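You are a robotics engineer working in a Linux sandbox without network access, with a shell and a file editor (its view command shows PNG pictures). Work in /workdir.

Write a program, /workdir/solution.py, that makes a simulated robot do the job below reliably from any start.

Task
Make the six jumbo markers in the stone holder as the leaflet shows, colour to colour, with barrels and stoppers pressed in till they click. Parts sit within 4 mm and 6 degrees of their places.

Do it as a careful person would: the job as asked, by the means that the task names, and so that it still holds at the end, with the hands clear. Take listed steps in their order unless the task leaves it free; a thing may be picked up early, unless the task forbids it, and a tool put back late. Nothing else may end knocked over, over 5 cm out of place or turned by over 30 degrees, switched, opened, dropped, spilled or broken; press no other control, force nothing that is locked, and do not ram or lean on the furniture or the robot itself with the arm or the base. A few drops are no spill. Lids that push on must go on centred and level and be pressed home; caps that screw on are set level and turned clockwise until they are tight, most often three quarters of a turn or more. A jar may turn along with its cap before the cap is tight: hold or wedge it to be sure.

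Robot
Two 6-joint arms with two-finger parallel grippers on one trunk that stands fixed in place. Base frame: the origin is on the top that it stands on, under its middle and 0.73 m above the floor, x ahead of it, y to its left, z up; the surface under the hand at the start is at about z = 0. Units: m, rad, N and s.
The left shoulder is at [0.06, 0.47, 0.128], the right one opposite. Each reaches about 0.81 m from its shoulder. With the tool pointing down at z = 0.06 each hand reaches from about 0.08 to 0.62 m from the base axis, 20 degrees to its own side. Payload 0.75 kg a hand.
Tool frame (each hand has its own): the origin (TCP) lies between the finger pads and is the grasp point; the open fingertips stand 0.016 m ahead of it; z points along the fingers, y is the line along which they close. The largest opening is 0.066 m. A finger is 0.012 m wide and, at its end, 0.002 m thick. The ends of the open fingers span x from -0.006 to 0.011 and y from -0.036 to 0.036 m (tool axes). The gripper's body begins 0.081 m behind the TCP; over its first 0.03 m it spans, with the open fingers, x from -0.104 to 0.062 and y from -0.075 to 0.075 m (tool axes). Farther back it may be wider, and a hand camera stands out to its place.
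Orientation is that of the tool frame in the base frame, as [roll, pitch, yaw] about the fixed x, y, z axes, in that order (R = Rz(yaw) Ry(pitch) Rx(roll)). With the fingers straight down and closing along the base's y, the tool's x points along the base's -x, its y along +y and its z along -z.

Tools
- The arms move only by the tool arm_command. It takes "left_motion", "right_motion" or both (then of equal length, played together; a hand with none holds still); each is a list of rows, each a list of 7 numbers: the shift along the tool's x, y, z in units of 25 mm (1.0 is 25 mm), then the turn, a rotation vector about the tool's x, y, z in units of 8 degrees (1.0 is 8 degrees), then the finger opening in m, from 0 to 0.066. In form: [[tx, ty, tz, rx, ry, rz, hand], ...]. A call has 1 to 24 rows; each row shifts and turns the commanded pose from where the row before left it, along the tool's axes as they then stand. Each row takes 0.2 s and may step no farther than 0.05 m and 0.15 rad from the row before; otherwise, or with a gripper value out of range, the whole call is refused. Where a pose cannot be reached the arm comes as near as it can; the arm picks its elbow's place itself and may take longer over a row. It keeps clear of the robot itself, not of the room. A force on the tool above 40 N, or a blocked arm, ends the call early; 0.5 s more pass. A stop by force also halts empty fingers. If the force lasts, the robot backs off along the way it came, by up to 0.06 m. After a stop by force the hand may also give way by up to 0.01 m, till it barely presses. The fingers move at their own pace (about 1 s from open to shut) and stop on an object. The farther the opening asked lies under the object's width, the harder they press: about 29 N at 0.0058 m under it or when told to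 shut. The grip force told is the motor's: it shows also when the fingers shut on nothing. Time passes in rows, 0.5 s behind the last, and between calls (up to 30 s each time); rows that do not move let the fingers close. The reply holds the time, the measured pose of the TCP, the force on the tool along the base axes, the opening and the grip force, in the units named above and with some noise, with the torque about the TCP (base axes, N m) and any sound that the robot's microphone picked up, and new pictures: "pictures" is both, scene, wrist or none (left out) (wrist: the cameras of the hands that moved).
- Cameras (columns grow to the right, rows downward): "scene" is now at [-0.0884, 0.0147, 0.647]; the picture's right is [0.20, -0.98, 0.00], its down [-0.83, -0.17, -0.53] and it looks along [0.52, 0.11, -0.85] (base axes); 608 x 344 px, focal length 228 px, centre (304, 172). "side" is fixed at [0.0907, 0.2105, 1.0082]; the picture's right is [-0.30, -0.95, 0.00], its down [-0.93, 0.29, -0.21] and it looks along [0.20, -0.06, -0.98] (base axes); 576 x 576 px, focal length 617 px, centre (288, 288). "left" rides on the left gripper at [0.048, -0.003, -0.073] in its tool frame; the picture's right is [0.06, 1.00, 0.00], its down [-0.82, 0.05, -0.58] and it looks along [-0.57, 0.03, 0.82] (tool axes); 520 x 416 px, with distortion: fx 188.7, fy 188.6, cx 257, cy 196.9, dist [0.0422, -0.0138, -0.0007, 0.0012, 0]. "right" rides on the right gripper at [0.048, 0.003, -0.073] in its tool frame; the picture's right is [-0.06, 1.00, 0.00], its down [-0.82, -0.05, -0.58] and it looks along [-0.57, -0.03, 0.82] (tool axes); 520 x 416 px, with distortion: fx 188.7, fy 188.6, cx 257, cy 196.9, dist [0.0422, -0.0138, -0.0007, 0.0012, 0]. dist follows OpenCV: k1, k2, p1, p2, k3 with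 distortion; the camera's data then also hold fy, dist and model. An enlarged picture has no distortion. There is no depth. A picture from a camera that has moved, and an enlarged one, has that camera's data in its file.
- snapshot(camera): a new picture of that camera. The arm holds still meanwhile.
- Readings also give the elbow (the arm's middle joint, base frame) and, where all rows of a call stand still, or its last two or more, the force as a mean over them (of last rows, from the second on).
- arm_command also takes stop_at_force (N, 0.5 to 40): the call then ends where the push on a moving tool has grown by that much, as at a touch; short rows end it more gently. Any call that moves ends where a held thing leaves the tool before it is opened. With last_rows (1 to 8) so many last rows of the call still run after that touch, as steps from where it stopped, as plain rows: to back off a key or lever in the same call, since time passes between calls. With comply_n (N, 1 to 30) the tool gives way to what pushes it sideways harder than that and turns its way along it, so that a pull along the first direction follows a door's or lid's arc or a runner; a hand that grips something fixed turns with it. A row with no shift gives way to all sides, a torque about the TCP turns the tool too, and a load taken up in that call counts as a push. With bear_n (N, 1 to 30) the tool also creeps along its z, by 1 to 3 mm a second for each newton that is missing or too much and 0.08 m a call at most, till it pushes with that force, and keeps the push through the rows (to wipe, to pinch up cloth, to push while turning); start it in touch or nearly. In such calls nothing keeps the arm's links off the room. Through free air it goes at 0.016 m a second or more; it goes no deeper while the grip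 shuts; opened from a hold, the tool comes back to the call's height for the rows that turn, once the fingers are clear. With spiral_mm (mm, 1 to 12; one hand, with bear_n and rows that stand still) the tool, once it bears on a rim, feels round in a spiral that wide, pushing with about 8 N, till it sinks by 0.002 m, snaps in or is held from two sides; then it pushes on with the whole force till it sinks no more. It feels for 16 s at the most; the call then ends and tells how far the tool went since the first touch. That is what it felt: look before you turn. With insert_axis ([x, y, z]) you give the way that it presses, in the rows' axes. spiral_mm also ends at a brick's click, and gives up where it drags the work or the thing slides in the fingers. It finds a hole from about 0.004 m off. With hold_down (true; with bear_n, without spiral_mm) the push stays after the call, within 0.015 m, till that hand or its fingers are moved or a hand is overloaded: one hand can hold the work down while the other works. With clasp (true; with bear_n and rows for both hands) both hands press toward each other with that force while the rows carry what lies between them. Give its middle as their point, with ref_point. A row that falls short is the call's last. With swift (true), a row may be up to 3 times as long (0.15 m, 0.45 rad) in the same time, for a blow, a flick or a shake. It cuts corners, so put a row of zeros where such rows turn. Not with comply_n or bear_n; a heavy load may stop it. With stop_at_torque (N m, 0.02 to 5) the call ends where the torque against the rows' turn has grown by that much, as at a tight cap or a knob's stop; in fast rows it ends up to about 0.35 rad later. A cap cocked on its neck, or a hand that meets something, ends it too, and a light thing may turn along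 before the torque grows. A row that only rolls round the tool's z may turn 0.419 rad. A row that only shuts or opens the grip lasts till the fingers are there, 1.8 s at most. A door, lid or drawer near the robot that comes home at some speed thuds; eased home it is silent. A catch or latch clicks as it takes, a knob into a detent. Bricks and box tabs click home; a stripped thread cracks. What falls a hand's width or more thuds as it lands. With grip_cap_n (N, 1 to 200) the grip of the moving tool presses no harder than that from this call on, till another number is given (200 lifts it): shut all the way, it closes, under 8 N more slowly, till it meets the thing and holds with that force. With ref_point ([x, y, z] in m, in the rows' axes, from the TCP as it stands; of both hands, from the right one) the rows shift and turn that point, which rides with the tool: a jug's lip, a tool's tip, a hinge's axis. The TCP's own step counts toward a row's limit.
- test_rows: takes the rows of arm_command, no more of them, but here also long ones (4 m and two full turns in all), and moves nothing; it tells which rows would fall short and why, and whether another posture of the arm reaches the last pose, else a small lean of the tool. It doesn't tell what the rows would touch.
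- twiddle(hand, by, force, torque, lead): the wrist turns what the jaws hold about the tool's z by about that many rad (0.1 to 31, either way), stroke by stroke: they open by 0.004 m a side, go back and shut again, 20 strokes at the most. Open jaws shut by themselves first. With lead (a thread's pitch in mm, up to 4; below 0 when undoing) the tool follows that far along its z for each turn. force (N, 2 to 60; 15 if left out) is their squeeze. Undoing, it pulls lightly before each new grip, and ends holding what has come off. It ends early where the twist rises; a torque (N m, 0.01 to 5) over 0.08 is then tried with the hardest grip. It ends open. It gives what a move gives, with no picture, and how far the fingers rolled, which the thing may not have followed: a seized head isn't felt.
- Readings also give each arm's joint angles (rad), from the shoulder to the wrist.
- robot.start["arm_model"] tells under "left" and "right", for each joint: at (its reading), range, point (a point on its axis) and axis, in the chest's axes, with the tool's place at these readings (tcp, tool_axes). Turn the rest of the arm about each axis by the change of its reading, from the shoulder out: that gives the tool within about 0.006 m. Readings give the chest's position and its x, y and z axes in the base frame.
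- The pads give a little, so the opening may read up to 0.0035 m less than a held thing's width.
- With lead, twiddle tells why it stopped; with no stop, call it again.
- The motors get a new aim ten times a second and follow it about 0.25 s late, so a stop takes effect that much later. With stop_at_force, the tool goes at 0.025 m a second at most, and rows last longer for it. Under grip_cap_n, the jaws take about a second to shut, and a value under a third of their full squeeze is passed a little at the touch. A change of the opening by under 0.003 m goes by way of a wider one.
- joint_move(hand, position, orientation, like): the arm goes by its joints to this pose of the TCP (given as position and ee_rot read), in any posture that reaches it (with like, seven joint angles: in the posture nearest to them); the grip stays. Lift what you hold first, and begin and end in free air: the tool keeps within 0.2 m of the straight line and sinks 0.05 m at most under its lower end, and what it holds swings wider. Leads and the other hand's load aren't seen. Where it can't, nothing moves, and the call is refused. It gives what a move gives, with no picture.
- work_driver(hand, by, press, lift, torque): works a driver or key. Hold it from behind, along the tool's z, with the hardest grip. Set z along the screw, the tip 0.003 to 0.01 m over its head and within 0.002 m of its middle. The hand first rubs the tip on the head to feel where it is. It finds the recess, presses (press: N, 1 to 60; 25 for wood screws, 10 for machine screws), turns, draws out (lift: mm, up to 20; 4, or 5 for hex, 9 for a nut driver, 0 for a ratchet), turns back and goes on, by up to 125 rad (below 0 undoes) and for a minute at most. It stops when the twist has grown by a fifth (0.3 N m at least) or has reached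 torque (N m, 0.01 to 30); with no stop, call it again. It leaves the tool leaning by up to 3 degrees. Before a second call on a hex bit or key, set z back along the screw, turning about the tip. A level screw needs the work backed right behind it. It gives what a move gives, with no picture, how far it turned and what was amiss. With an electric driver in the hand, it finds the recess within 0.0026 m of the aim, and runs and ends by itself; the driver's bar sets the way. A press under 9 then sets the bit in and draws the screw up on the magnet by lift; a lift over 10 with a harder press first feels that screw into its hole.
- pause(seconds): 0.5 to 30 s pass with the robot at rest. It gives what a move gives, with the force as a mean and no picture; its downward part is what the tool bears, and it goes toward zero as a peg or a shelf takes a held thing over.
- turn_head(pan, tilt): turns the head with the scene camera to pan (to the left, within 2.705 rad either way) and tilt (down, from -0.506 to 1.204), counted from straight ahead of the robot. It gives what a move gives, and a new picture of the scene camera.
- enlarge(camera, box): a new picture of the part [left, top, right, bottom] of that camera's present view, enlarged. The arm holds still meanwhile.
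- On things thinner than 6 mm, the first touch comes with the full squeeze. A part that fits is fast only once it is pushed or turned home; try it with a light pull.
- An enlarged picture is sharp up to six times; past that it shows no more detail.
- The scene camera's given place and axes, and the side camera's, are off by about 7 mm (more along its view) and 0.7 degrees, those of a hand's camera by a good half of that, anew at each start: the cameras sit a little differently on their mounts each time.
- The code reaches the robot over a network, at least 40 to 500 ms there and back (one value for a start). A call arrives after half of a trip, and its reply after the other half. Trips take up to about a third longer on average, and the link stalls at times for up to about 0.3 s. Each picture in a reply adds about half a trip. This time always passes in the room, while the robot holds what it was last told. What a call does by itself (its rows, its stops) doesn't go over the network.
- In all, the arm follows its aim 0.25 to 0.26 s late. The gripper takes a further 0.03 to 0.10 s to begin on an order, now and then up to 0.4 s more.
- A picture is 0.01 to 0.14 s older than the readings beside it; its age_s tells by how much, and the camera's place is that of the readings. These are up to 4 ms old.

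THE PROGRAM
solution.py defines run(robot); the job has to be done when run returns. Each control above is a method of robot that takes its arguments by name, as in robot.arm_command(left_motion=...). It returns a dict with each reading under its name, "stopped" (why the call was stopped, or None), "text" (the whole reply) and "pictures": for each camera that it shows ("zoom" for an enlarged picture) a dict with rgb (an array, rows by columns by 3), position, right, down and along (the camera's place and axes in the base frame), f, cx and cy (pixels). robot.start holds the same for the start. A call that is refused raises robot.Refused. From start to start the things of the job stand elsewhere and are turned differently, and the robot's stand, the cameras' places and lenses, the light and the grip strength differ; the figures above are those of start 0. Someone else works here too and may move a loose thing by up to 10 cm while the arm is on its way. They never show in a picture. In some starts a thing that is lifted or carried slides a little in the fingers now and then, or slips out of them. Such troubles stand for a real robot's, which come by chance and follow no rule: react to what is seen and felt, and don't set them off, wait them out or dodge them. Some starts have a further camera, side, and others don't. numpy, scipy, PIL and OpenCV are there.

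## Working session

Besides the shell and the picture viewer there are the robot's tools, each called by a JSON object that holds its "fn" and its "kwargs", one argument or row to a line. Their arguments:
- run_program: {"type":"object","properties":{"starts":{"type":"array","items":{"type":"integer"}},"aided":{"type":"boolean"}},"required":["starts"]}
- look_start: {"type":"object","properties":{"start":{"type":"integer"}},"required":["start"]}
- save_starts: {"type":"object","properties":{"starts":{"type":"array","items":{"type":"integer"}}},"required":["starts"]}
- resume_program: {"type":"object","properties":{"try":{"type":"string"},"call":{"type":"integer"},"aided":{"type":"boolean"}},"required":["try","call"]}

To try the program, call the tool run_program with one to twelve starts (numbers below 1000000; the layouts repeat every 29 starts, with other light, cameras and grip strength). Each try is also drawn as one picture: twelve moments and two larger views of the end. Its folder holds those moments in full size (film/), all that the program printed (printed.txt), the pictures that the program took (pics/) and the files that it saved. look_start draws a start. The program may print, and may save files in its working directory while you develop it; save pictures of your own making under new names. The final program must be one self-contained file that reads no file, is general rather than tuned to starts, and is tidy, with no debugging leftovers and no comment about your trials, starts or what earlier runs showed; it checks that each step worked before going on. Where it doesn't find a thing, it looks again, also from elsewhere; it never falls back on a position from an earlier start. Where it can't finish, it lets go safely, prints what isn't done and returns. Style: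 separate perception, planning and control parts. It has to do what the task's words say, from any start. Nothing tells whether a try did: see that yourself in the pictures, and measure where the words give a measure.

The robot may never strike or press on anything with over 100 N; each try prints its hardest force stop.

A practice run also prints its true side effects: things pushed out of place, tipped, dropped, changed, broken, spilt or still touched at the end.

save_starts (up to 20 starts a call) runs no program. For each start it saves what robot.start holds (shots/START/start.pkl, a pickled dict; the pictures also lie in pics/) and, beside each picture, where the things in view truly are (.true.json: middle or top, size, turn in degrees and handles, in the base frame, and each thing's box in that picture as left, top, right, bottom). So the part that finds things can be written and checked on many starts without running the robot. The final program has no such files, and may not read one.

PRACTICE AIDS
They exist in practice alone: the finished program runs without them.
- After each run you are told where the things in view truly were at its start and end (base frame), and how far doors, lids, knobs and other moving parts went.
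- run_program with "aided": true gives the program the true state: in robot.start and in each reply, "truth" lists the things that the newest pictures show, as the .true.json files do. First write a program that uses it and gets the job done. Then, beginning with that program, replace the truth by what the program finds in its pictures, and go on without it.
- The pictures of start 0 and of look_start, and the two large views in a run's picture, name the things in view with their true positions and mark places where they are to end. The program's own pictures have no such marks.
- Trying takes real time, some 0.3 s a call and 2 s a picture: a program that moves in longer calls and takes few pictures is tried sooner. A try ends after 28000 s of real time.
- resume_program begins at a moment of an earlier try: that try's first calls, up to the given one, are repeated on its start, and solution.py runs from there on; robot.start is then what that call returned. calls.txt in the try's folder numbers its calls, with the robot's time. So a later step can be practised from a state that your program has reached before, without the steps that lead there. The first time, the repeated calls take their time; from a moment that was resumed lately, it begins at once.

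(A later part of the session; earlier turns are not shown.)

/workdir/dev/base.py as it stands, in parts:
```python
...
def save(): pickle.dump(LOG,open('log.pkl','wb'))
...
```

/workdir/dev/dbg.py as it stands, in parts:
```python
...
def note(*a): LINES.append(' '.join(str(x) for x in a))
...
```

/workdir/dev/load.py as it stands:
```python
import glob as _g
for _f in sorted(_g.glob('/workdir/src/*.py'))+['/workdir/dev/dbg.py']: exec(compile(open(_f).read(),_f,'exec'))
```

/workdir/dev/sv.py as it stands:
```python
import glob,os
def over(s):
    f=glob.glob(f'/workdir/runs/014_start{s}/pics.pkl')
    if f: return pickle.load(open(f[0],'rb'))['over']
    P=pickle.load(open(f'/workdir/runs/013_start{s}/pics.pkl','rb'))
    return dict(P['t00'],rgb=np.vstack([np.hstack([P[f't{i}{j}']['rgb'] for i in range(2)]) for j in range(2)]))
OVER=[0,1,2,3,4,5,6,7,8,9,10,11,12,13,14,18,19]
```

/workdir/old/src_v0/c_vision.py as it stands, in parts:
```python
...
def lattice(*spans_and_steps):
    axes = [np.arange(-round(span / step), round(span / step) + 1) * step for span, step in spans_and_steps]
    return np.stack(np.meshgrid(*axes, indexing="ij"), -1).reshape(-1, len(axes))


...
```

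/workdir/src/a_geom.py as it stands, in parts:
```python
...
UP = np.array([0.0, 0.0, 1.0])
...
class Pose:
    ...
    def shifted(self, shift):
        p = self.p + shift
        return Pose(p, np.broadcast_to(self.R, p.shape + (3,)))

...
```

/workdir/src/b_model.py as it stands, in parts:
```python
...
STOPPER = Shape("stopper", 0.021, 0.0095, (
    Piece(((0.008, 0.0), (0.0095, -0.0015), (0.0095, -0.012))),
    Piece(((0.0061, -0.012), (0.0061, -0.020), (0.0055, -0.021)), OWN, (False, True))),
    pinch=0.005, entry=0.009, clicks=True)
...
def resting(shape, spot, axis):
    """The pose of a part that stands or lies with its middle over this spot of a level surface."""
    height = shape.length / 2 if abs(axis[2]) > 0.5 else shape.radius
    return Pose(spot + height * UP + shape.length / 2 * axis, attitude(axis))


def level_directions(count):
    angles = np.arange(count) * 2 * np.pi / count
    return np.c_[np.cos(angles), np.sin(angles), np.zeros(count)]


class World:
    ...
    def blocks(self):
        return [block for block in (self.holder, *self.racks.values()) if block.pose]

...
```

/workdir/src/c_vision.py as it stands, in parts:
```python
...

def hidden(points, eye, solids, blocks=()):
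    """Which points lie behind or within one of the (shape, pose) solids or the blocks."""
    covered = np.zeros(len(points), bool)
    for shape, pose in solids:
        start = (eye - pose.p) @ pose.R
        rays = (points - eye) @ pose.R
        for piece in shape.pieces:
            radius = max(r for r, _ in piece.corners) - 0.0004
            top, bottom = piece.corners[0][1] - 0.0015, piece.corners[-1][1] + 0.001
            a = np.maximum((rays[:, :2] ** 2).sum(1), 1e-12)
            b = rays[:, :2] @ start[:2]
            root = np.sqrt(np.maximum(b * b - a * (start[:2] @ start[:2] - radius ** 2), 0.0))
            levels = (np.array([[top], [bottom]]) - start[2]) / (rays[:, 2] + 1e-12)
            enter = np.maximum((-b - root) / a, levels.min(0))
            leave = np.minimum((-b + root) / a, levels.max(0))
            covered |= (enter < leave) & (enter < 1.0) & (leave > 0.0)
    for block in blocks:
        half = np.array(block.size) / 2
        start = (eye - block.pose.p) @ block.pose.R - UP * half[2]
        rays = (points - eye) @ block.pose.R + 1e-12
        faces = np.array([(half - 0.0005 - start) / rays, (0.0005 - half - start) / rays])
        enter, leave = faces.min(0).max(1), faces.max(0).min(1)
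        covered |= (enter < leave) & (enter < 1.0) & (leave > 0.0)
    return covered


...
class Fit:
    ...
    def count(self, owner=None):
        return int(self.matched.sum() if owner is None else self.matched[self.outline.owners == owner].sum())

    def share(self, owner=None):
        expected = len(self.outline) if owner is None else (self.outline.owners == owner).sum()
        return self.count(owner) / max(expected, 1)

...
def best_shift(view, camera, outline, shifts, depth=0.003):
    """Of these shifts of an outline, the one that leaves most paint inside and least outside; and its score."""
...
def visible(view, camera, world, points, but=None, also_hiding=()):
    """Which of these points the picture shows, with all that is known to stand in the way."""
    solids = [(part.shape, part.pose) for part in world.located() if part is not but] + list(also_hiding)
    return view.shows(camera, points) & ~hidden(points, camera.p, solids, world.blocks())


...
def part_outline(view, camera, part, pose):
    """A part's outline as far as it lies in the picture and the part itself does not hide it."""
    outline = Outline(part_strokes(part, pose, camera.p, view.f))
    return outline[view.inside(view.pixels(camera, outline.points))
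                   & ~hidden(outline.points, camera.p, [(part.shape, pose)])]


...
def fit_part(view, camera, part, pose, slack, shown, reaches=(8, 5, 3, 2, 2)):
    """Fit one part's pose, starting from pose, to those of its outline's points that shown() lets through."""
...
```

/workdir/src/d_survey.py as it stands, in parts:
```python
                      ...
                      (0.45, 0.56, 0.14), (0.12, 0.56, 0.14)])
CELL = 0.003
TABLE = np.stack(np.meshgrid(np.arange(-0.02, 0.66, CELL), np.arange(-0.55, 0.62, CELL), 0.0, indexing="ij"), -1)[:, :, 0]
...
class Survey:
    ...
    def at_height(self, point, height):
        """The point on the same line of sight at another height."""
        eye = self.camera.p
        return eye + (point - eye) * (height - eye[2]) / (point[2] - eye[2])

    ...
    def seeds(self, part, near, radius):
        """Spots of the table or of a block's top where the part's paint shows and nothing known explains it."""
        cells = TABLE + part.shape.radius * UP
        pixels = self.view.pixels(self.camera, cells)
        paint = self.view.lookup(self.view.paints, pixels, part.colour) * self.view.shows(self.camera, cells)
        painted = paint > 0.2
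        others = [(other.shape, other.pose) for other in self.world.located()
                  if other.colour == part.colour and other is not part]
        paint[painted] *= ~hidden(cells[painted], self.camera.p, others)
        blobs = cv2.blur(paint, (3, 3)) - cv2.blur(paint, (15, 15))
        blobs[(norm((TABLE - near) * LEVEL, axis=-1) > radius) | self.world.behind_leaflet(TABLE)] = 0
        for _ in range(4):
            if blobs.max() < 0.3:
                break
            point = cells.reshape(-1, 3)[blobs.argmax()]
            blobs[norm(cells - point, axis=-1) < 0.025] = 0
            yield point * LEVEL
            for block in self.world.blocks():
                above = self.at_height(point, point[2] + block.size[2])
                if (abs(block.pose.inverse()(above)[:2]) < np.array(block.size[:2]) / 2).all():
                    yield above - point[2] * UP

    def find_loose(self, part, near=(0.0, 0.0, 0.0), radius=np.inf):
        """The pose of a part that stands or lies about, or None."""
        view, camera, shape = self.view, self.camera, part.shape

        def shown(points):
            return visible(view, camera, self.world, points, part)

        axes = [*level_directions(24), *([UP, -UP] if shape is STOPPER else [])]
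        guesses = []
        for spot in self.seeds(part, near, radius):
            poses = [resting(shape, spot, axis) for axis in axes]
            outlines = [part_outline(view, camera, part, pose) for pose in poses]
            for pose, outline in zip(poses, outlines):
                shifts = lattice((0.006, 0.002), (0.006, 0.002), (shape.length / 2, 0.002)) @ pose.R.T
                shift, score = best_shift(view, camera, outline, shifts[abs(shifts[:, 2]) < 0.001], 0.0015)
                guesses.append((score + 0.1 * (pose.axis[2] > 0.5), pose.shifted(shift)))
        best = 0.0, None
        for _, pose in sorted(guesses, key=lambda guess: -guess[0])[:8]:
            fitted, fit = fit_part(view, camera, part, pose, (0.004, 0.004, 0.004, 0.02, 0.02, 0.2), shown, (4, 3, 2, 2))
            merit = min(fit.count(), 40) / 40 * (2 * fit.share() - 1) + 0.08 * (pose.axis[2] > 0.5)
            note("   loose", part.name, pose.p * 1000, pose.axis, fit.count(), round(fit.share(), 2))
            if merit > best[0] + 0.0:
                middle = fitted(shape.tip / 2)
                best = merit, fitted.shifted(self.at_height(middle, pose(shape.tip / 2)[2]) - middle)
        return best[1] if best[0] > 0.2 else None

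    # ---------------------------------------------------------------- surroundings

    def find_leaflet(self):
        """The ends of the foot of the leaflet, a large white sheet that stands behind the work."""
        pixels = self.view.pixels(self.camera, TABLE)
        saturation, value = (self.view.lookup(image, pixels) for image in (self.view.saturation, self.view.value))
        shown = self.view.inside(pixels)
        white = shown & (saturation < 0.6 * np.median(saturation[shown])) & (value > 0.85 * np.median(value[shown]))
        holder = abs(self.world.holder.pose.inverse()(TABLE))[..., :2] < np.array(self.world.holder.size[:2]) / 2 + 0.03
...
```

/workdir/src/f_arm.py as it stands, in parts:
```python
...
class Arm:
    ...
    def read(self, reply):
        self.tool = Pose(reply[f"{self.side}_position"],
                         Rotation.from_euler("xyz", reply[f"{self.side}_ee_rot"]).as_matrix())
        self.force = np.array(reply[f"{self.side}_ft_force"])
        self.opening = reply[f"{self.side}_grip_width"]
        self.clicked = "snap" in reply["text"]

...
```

View /tmp/m.png

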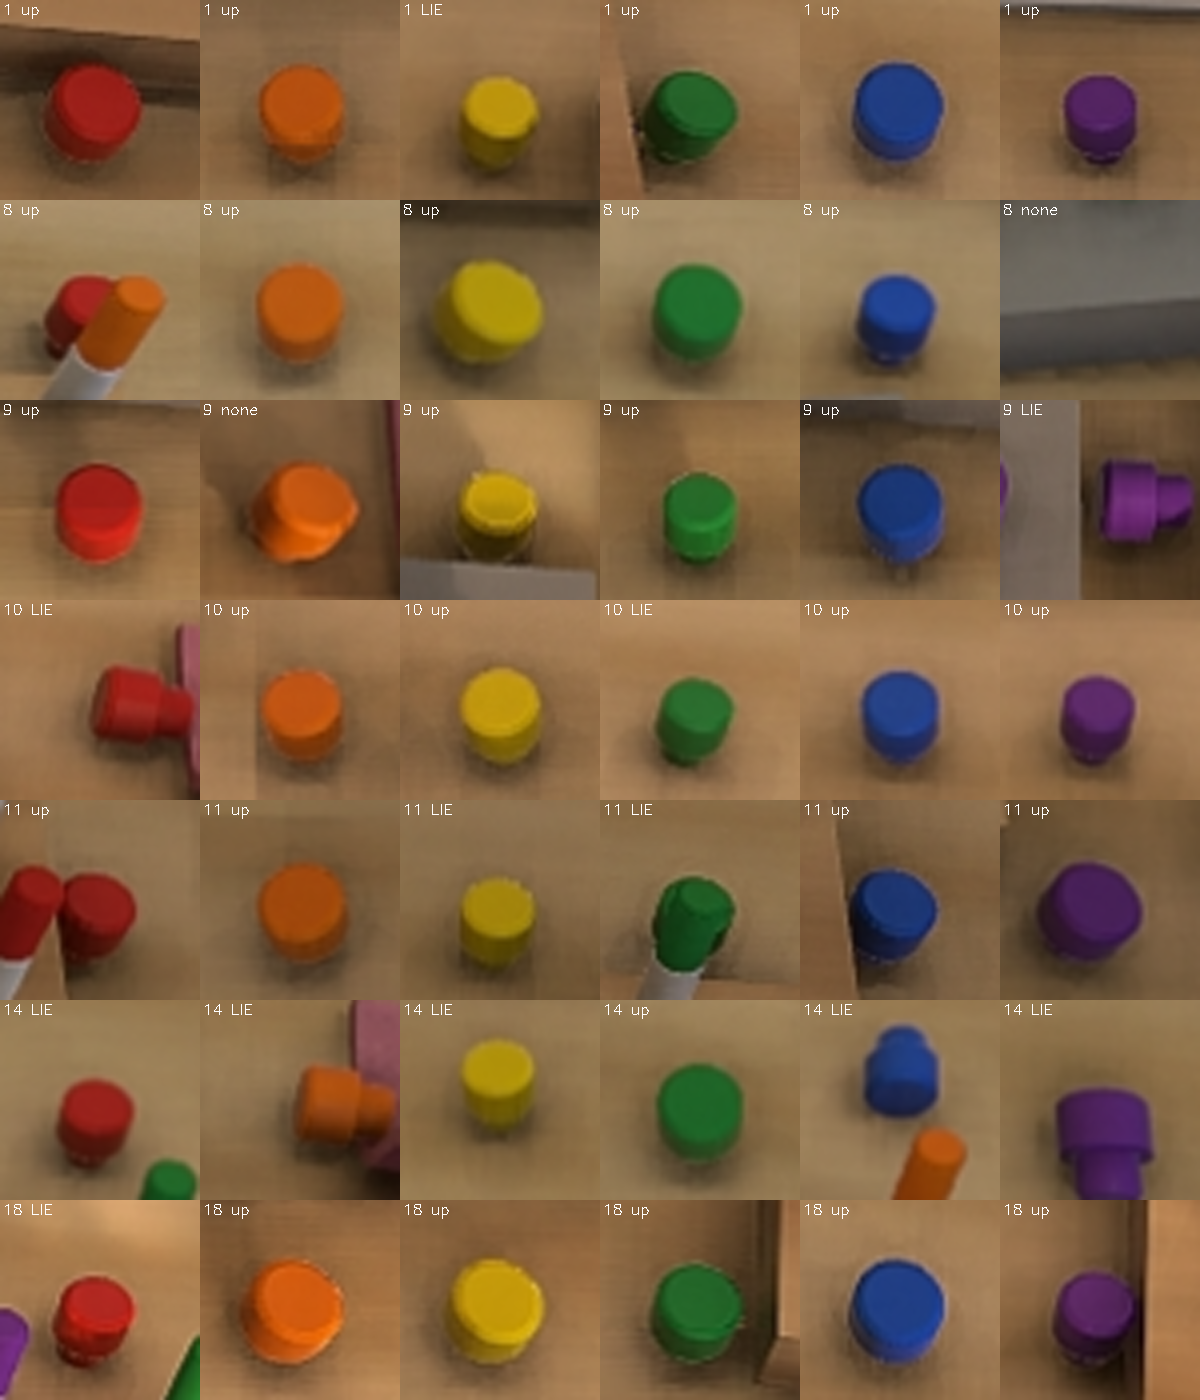

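```bash
cd /workdir; python3 - <<'E'
s=open('src/c_vision.py').read()
s=s.replace('''def hidden(points, eye, solids, blocks=()):
    """Which points lie behind or within one of the (shape, pose) solids or the blocks."""''','''def hidden(points, eye, solids, blocks=(), swell=0.0):
    """Which points lie behind or within the blocks or the (shape, pose) solids, swollen by so much."""''')
s=s.replace('''            radius = max(r for r, _ in piece.corners) - 0.0004
            top, bottom = piece.corners[0][1] - 0.0015, piece.corners[-1][1] + 0.001''','''            radius = max(r for r, _ in piece.corners) - 0.0004 + swell
            top, bottom = piece.corners[0][1] - 0.0015 + swell, piece.corners[-1][1] + 0.001 - swell''')
open('src/c_vision.py','w').write(s)
s=open('src/d_survey.py').read()
s=s.replace("self.camera.p, others)","self.camera.p, others, swell=0.004)")
a=s.index('    def find_loose('); b=s.index('    # ---------------------------------------------------------------- surroundings')
s=s[:a]+'''    def guesses(self, part, spot):
        """The few ways of standing or lying near a spot that suit the part's paint best."""
        shape, scored = part.shape, []
        for axis in (*level_directions(24), *([UP, -UP] if shape is STOPPER else [])):
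            pose = resting(shape, spot, axis)
            shifts = lattice((0.01, 0.002), (0.01, 0.002), (shape.length / 2, 0.002)) @ pose.R.T
            outline = part_outline(self.view, self.camera, part, pose)
            shift, score = best_shift(self.view, self.camera, outline, shifts[abs(shifts[:, 2]) < 0.001], 0.0015)
            scored.append((score + (axis[2] > 0.5), pose.shifted(shift)))
        return [pose for _, pose in sorted(scored, key=lambda entry: -entry[0])[:5]]

    def try_pose(self, part, pose):
        """Fit a loose part from this pose on, at the same height: the fit's merit and the pose."""
        view, camera = self.view, self.camera
        fitted, fit = fit_part(view, camera, part, pose, (0.004, 0.004, 0.004, 0.02, 0.02, 0.2),
                               lambda points: visible(view, camera, self.world, points, part), (4, 3, 2, 2))
        seen = len(fit.outline) / max(len(part_outline(view, camera, part, fitted)), 1)
        usual = 0.12 * np.round(pose.axis[2])  # a standing stopper's outline can pass for a lying one's
        middle = fitted(part.shape.tip / 2)
        note("   loose", part.name, pose.p * 1000, pose.axis, fit.count(), round(fit.share(), 2), round(seen, 2))
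        return ((fit.share() * min(1.0, 0.4 + seen) + usual) * (fit.count() >= 12),
                fitted.shifted(self.at_height(middle, pose(part.shape.tip / 2)[2]) - middle))

    def find_loose(self, part, near=(0.0, 0.0, 0.0), radius=np.inf):
        """The pose of a part that stands or lies about, or None."""
        tries = [self.try_pose(part, pose) for spot in self.seeds(part, near, radius) for pose in self.guesses(part, spot)]
        merit, pose = max(tries, key=lambda entry: entry[0], default=(0.0, None))
        note("  found", part.name, round(merit, 2), sorted([round(t[0], 2) for t in tries])[::-1][:8])
        return pose if merit > 0.6 else None

'''+s[b:]
s=s.replace("CELL = 0.003","CELL = 0.0035").replace("cv2.blur(paint, (15, 15))","cv2.blur(paint, (13, 13))")
open('src/d_survey.py','w').write(s)
E
export OMP_NUM_THREADS=1 OPENBLAS_NUM_THREADS=1; (python3 dev/tsurvey.py 0 1 2 3 4 5 6 7 > /tmp/a.txt &); python3 dev/tsurvey.py 8 9 10 11 12 13 14 18 19 >/tmp/b.txt; cat /tmp/a.txt /tmp/b.txt | sed 's/H.*S /S /'; for s in 0 1 2 3 4 5 6 7 8 9 10 11 12 13 14 18 19; do echo $s $(grep found /tmp/sv$s.txt | awk '{print $4}'); done
```

```text
0 [True, True, True] 6.8s 3.9s n 24 S [ 5. -9.] [ 3. -8.] [ 3. -8.] [ 7. -7.] ? ?
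1 [True, True, True] 6.5s 9.2s n 24 S [ 5. -4.] [ 3. -2.] [ 6. -2.] [ 7. -4.] ? ?
2 [True, True, True] 6.6s 4.8s n 24 S [3. 4.] [1. 3.] [2. 5.] [3. 1.] ? LIE?
3 [True, True, True] 6.7s 7.9s n 24 S [ 9. -5.] [10. -7.] [10. -4.] [ 7. -3.] ? ?
4 [True, True, True] 6.1s 8.3s n 23 S none [ -5. -20.] [ -2. -24.] [ -5. -18.] ? ?
5 [True, True, True] 7.0s 4.4s n 24 S [-20.  -8.] [-19.  -8.] [-21.  -6.] [-17.  -6.] ? ?
6 [True, True, True] 6.8s 5.8s n 24 S [-6. -3.] [-12.  -2.] [-7. -7.] [-6.  0.] LIE? ?
7 [True, True, True] 7.1s 8.0s n 24 S [ 9. -2.] [ 7. -3.] [ 8. -5.] [ 8. -3.] ? ?
8 [True, True, True] 5.9s 4.8s n 24 S [-5. -9.] [-3. -2.] [-7. -5.] [-4. -3.] ? LIE?
9 [True, True, True] 6.2s 6.3s n 24 S [18. -8.] [ 24. -15.] [23. -8.] [23. -5.] ? LIE?
10 [True, True, True] 6.2s 4.5s n 24 S LIE[20. 10.] [11.  0.] [11.  0.] [18.  2.] ? ?
11 [True, True, True] 6.5s 6.4s n 23 S [ 1. -9.] [-7. -5.] [-2. -5.] none ? ?
12 [True, True, True] 6.7s 4.8s n 23 S [-12.   3.] [-15.   7.] [-8.  8.] [-8.  7.] ? none
13 [True, True, True] 6.4s 7.7s n 24 S [-3. -8.] [-3. -5.] [-3. -7.] [-3. -8.] ? ?
14 [True, True, True] 6.4s 3.9s n 24 S [ 1. -2.] LIE[2. 7.] [1. 0.] [-1. -0.] ? LIE?
18 [True, True, True] 6.7s 7.1s n 24 S [8. 2.] [1. 3.] [1. 4.] [3. 5.] ? ?
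19 [True, True, True] 7.1s 7.6s n 24 S [9. 2.] [13.  2.] [12.  1.] [9. 3.] ? ?
0 1.02 1.12 1.09 1.03 1.06 1.12
1 1.12 1.09 0.94 0.97 1.12 1.03
2 1.06 0.93 1.12 1.03 1.12 0.84
3 1.06 1.06 1.06 1.12 0.96 1.03
4 0.32 1.09 0.8 1.03 1.05 1.12
5 1.0 1.03 1.04 1.06 1.02 1.12
6 1.12 0.74 1.12 1.09 0.83 1.06
7 1.05 1.12 0.91 1.12 1.06 1.0
8 0.93 1.12 1.02 1.12 1.06 0.65
9 1.12 1.03 0.88 1.09 1.09 0.74
10 0.88 1.12 1.12 1.0 1.08 1.0
11 0.88 1.12 1.0 0.0 0.94 1.05
12 1.06 1.0 1.12 1.12 1.12 0.0
13 1.09 1.07 1.09 1.06 1.08 1.09
14 1.0 0.82 1.09 1.12 0.68 0.97
18 1.0 1.12 1.09 1.05 1.12 0.88
19 0.99 1.12 1.12 1.12 1.12 0.94
```

```bash
cd /workdir; grep "blue" /tmp/sv14.txt; grep "purple" /tmp/sv8.txt | sort -k13 | tail -7; grep purple /tmp/sv9.txt | head -5; python3 - <<'E'
from PIL import Image
ims=[Image.open(f'/tmp/sv{s}.png').crop((700,0,1824,620)) for s in (14,8,6,9)]
m=Image.new('RGB',(2248,1240))
for i,im in enumerate(ims): m.paste(im,(i%2*1124,i//2*620))
m.resize((1900,1048),Image.LANCZOS).save('/tmp/m.png')
E
```

```text
   loose blue stopper [ 451. -179.   21.] [0. 0. 1.] 18 0.56 1.0
   loose blue stopper [ 462.56 -184.52    9.5 ] [ 0.87 -0.5   0.  ] 19 0.63 1.0
   loose blue stopper [ 453. -177.   -0.] [-0. -0. -1.] 22 0.69 1.0
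   loose blue stopper [ 460.67 -187.84    9.5 ] [ 0.71 -0.71  0.  ] 19 0.63 1.0
   loose blue stopper [ 463.01 -182.75    9.5 ] [ 0.97 -0.26  0.  ] 18 0.6 1.0
  found blue stopper 0.68 [np.float64(0.68), np.float64(0.63), np.float64(0.63), np.float64(0.6), np.float64(0.57)]
   loose purple stopper [ 434.5 -395.5    9.5] [-0.71  0.71  0.  ] 7 0.21 1.0
   loose purple stopper [ 485. -294.    0.] [-0. -0. -1.] 16 0.57 0.88
   loose purple stopper [ 474.5 -296.     9.5] [-1.  0.  0.] 17 0.59 0.91
   loose purple stopper [ 455. -408.   21.] [0. 0. 1.] 3 0.09 1.0
   loose purple stopper [ 493. -298.   21.] [0. 0. 1.] 10 0.29 1.0
   loose purple stopper [ 478.44 -290.75    9.5 ] [-0.87  0.5   0.  ] 20 0.65 0.91
   loose purple stopper [ 436.29 -395.98    9.5 ] [-0.5   0.87  0.  ] 6 0.18 1.0
   loose purple stopper [ 321.5 -111.    21. ] [0. 0. 1.] 12 0.4 1.0
   loose purple stopper [ 332.06 -116.25    9.5 ] [ 0.87 -0.5   0.  ] 15 0.47 1.0
   loose purple stopper [ 319.23 -100.27    9.5 ] [-0.26  0.97  0.  ] 27 0.71 1.0
   loose purple stopper [ 321.5 -100.5    9.5] [0. 1. 0.] 28 0.74 1.0
   loose purple stopper [ 329.75 -119.25    9.5 ] [ 0.71 -0.71  0.  ] 15 0.44 1.0
```

View /tmp/m.png

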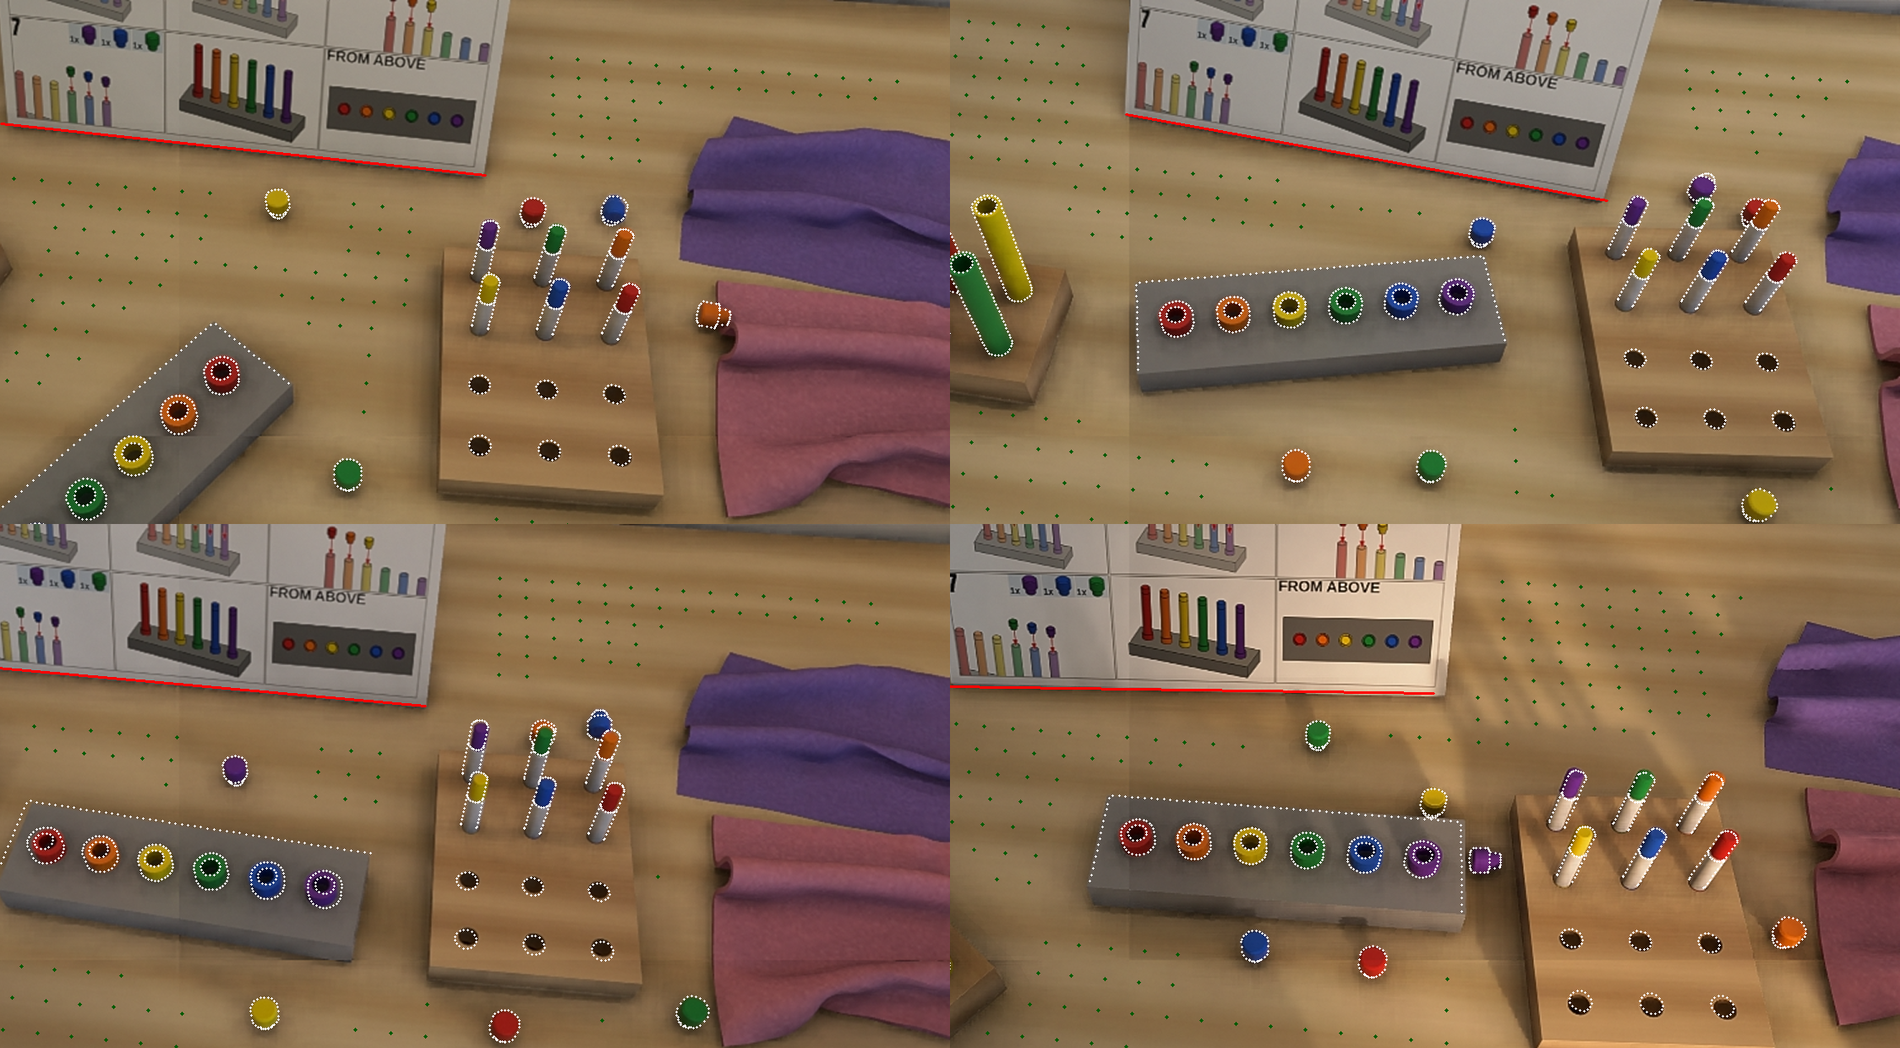

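```bash
cd /workdir; wc -l src/*.py dev/*.py; cat dev/build.sh; cat src/a_geom.py src/b_model.py
```

```text
   95 src/a_geom.py
  171 src/b_model.py
  332 src/c_vision.py
  201 src/d_survey.py
  265 src/e_plan.py
   93 src/f_arm.py
   24 dev/an1.py
   48 dev/an2.py
   24 dev/an3.py
   41 dev/an4.py
   13 dev/an5.py
   26 dev/an6.py
   29 dev/an7.py
   16 dev/an8.py
   10 dev/an9.py
   48 dev/base.py
   42 dev/dbg.py
   23 dev/feas.py
   50 dev/hand0.py
   32 dev/kin.py
    2 dev/load.py
   14 dev/mont.py
    7 dev/sv.py
   16 dev/tsurvey.py
   83 dev/vis0.py
   32 dev/x1.py
   11 dev/x2.py
    7 dev/x3.py
 1755 total
#!/bin/bash
# usage: build.sh [extra files]   (no extras = final program)
cd /workdir; cat src/*.py "$@" > solution.py; python3 -m py_compile solution.py && wc -l solution.py
"""Make six jumbo markers in the stone holder: all barrels, then the ink cores, then the stoppers.

Perception finds the things with the head's camera and measures them closely with the hands' cameras.
Planning chooses the arm, the grasp and the way. Control moves the arms and checks each step.
"""
from dataclasses import dataclass

import cv2
import numpy as np
from scipy.optimize import linear_sum_assignment
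from scipy.spatial.transform import Rotation

# ======================================================================================
# Geometry
# ======================================================================================

UP = np.array([0.0, 0.0, 1.0])
LEVEL = np.array([1.0, 1.0, 0.0])
norm = np.linalg.norm


def unit(v):
    return v / np.maximum(norm(v, axis=-1, keepdims=True), 1e-12)


def turn(rotvec):
    """The rotation matrix of a rotation vector, or of each of many."""
    return Rotation.from_rotvec(rotvec).as_matrix()


def rotvec_of(matrix):
    return Rotation.from_matrix(matrix).as_rotvec()


def angle_between(a, b):
    return np.arctan2(norm(np.cross(a, b)), a @ b)


def turn_onto(a, b):
    """The smallest rotation that takes direction a to direction b."""
    return turn(unit(np.cross(a, b)) * angle_between(a, b))


def attitude(axis):
    """A rotation with this z axis and a level y axis."""
    heading, tilt = np.arctan2(axis[1], axis[0]), np.arctan2(norm(axis[:2]), axis[2])
    return Rotation.from_euler("ZY", [heading, tilt]).as_matrix()


def lattice(*spans_and_steps):
    """Grid points about the origin, with a (span, step) for each dimension."""
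    axes = [np.arange(-round(span / step), round(span / step) + 1) * step for span, step in spans_and_steps]
    return np.stack(np.meshgrid(*axes, indexing="ij"), -1).reshape(-1, len(axes))


class Pose:
    """A rigid transform, or a stack of them: position p and rotation R."""

    def __init__(self, p=(0.0, 0.0, 0.0), R=None):
        self.p = np.array(p, float)
        self.R = np.eye(3) if R is None else np.array(R, float)

    def __matmul__(self, other):
        return Pose(self(other.p), self.R @ other.R)

    def __call__(self, points):
        return np.einsum("...ij,...j->...i", self.R, points) + self.p

    def __getitem__(self, which):
        return Pose(self.p[which], self.R[which])

    def inverse(self):
        back = Pose(R=self.R.swapaxes(-1, -2))
        return Pose(-back(self.p), back.R)

    def shifted(self, shift):
        p = self.p + shift
        return Pose(p, np.broadcast_to(self.R, p.shape + (3,)))

    def turned(self, R, about):
        return Pose(about + R @ (self.p - about), R @ self.R)

    @property
    def axis(self):
        return self.R[..., 2]

    @property
    def yaw(self):
        return np.arctan2(self.R[1, 0], self.R[0, 0])


def on_table(x, y, yaw=0.0):
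    return Pose((x, y, 0.0), turn(UP * yaw))


# ======================================================================================
# The things of the job
# ======================================================================================

COLOURS = ("red", "orange", "yellow", "green", "blue", "purple")
DARK, PALE = 6, 7  # kinds of outline beside the six paints: darker inside, greyer inside
OWN = -1           # stands for the paint of the part itself


class Trouble(Exception):
    """A step did not go as planned."""


@dataclass(frozen=True)
class Piece:
    """A convex solid of revolution: (radius, height) corners from the top down."""
    corners: tuple
    look: int = OWN
    ends: tuple = (True, True)  # whether its top and bottom rims show as outlines


@dataclass(frozen=True)
class Shape:
    """A part's form and how it is handled. Heights are counted from its top."""
    name: str
    length: float
    radius: float
    pieces: tuple
    bore: float = 0.0
    pinch: float = 0.016   # how far under its top the fingers take it
    entry: float = 0.0     # how deep its tip is led into the part below
    clicks: bool = False

    @property
    def tip(self):
        return -self.length * UP


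CAP = Shape("cap", 0.012, 0.0119, (Piece(((0.0119, 0.0), (0.0119, -0.012))),), bore=0.0069)
BARREL = Shape("barrel", 0.130, 0.0095, (
    Piece(((0.0095, 0.0), (0.0095, -0.100))),
    Piece(((0.0061, -0.100), (0.0061, -0.112), (0.0035, -0.123)), PALE, (False, False))),
    bore=0.0069, entry=0.030, clicks=True)
CORE = Shape("ink core", 0.085, 0.006, (
    Piece(((0.0045, 0.0), (0.0059, -0.0016), (0.0059, -0.022))),
    Piece(((0.0061, -0.022), (0.0061, -0.063)), PALE, (False, False)),
    Piece(((0.0059, -0.063), (0.0059, -0.0834), (0.0045, -0.085)))), entry=0.045)
STOPPER = Shape("stopper", 0.021, 0.0095, (
    Piece(((0.008, 0.0), (0.0095, -0.0015), (0.0095, -0.012))),
    Piece(((0.0061, -0.012), (0.0061, -0.020), (0.0055, -0.021)), OWN, (False, True))),
    pinch=0.005, entry=0.009, clicks=True)

GOES_INTO = {BARREL: CAP, CORE: BARREL, STOPPER: BARREL}
FITTED_TOP = {CAP: 0.041, BARREL: 0.141, CORE: 0.130, STOPPER: 0.153}
RACKED_TOP = {BARREL: 0.136, CORE: 0.089}


@dataclass(eq=False)
class Block:
    """The holder or a rack: a box on the table with a grid of holes in its top."""
    name: str
    size: tuple
    holes: np.ndarray
    hole_radius: float
    pose: Pose = None

    def hole(self, index, height=None):
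        return self.pose(np.r_[self.holes[index], self.size[2] if height is None else height])


@dataclass(eq=False)
class Part:
    """A cap, barrel, core or stopper. Its pose is that of its top, with z up along it."""
    shape: Shape
    colour: int
    block: Block = None   # the block that it stands in; without one, local is in the world's frame
    hole: int = None
    local: Pose = None    # None while it is held, is inside its barrel or has not been found
    fitted: bool = False

    @property
    def name(self):
        return f"{COLOURS[self.colour]} {self.shape.name}"

    @property
    def pose(self):
        return self.block.pose @ self.local if self.block else self.local

    def put(self, pose, block=None, hole=None):
        self.block, self.hole = block, hole
        self.local = block.pose.inverse() @ pose if block else pose

    def stand_in(self, block, hole, top):
        self.block, self.hole, self.local = block, hole, Pose(np.r_[block.holes[hole], top])


@dataclass
class Seat:
    """A place to set a part: its pose when the fingers let go, and how deep it is then in a hole."""
    pose: Pose
    depth: float = 0.0
    block: Block = None
    hole: int = None
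    host: Part = None     # the cap or barrel that it goes into


def grid(columns, rows, pitch):
    return np.array([((i - (columns - 1) / 2) * pitch, (j - (rows - 1) / 2) * pitch)
                     for j in range(rows) for i in range(columns)])


def resting(shape, spot, axis):
    """The pose of a part that stands or lies with its middle over this spot of a level surface."""
    height = shape.length / 2 if abs(axis[2]) > 0.5 else shape.radius
    return Pose(spot + height * UP + shape.length / 2 * axis, attitude(axis))


def level_directions(count):
    angles = np.arange(count) * 2 * np.pi / count
    return np.c_[np.cos(angles), np.sin(angles), np.zeros(count)]


class World:
    """What is known of where everything is, in the frame in which the head's camera sees it."""

    def __init__(self):
        self.holder = Block("holder", (0.27, 0.08, 0.029), grid(6, 1, 0.042), 0.0)
        self.racks = {BARREL: Block("barrel rack", (0.150, 0.098, 0.036), grid(3, 2, 0.048), 0.0074),
                      CORE: Block("core rack", (0.150, 0.196, 0.026), grid(3, 4, 0.048), 0.0074)}
        self.parts = {(shape, colour): Part(shape, colour, fitted=shape is CAP)
                      for shape in (CAP, BARREL, CORE, STOPPER) for colour in range(6)}
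        self.leaflet = None                 # the two ends of its foot
        self.bare_spots = np.zeros((0, 3))  # where the table shows with nothing on it

    def blocks(self):
        return [block for block in (self.holder, *self.racks.values()) if block.pose]

    def located(self):
        return [part for part in self.parts.values() if part.local]

    def with_parts(self, block):
        return [block] + [part for part in self.located() if part.block is block]

    def free_holes(self, block):
        taken = {part.hole for part in self.located() if part.block is block}
        return [i for i in range(len(block.holes)) if i not in taken]

    def behind_leaflet(self, points):
        if self.leaflet is None:
            return np.zeros(points.shape[:-1], bool)
        left, right = self.leaflet
        along = (points - right) @ (left - right) / norm(left - right) ** 2
        return (abs(along - 0.5) < 0.53) & ((points - right) @ unit(np.cross(left - right, UP)) > 0.02)

    def host(self, part):
        return self.parts[GOES_INTO[part.shape], part.colour]

    def final_seat(self, part):
        host, shape = self.host(part), part.shape
        return Seat(host.pose.shifted((shape.length - shape.entry) * host.pose.axis),
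                    shape.entry, self.holder, part.colour, host)

    def rack_seats(self, part):
        rack = self.racks.get(part.shape)
        if not rack or not rack.pose:
            return []
        top = RACKED_TOP[part.shape] + 0.003
        return [Seat(Pose(rack.hole(i, top)), rack.size[2] + part.shape.length - top, rack, i)
                for i in self.free_holes(rack)]
```

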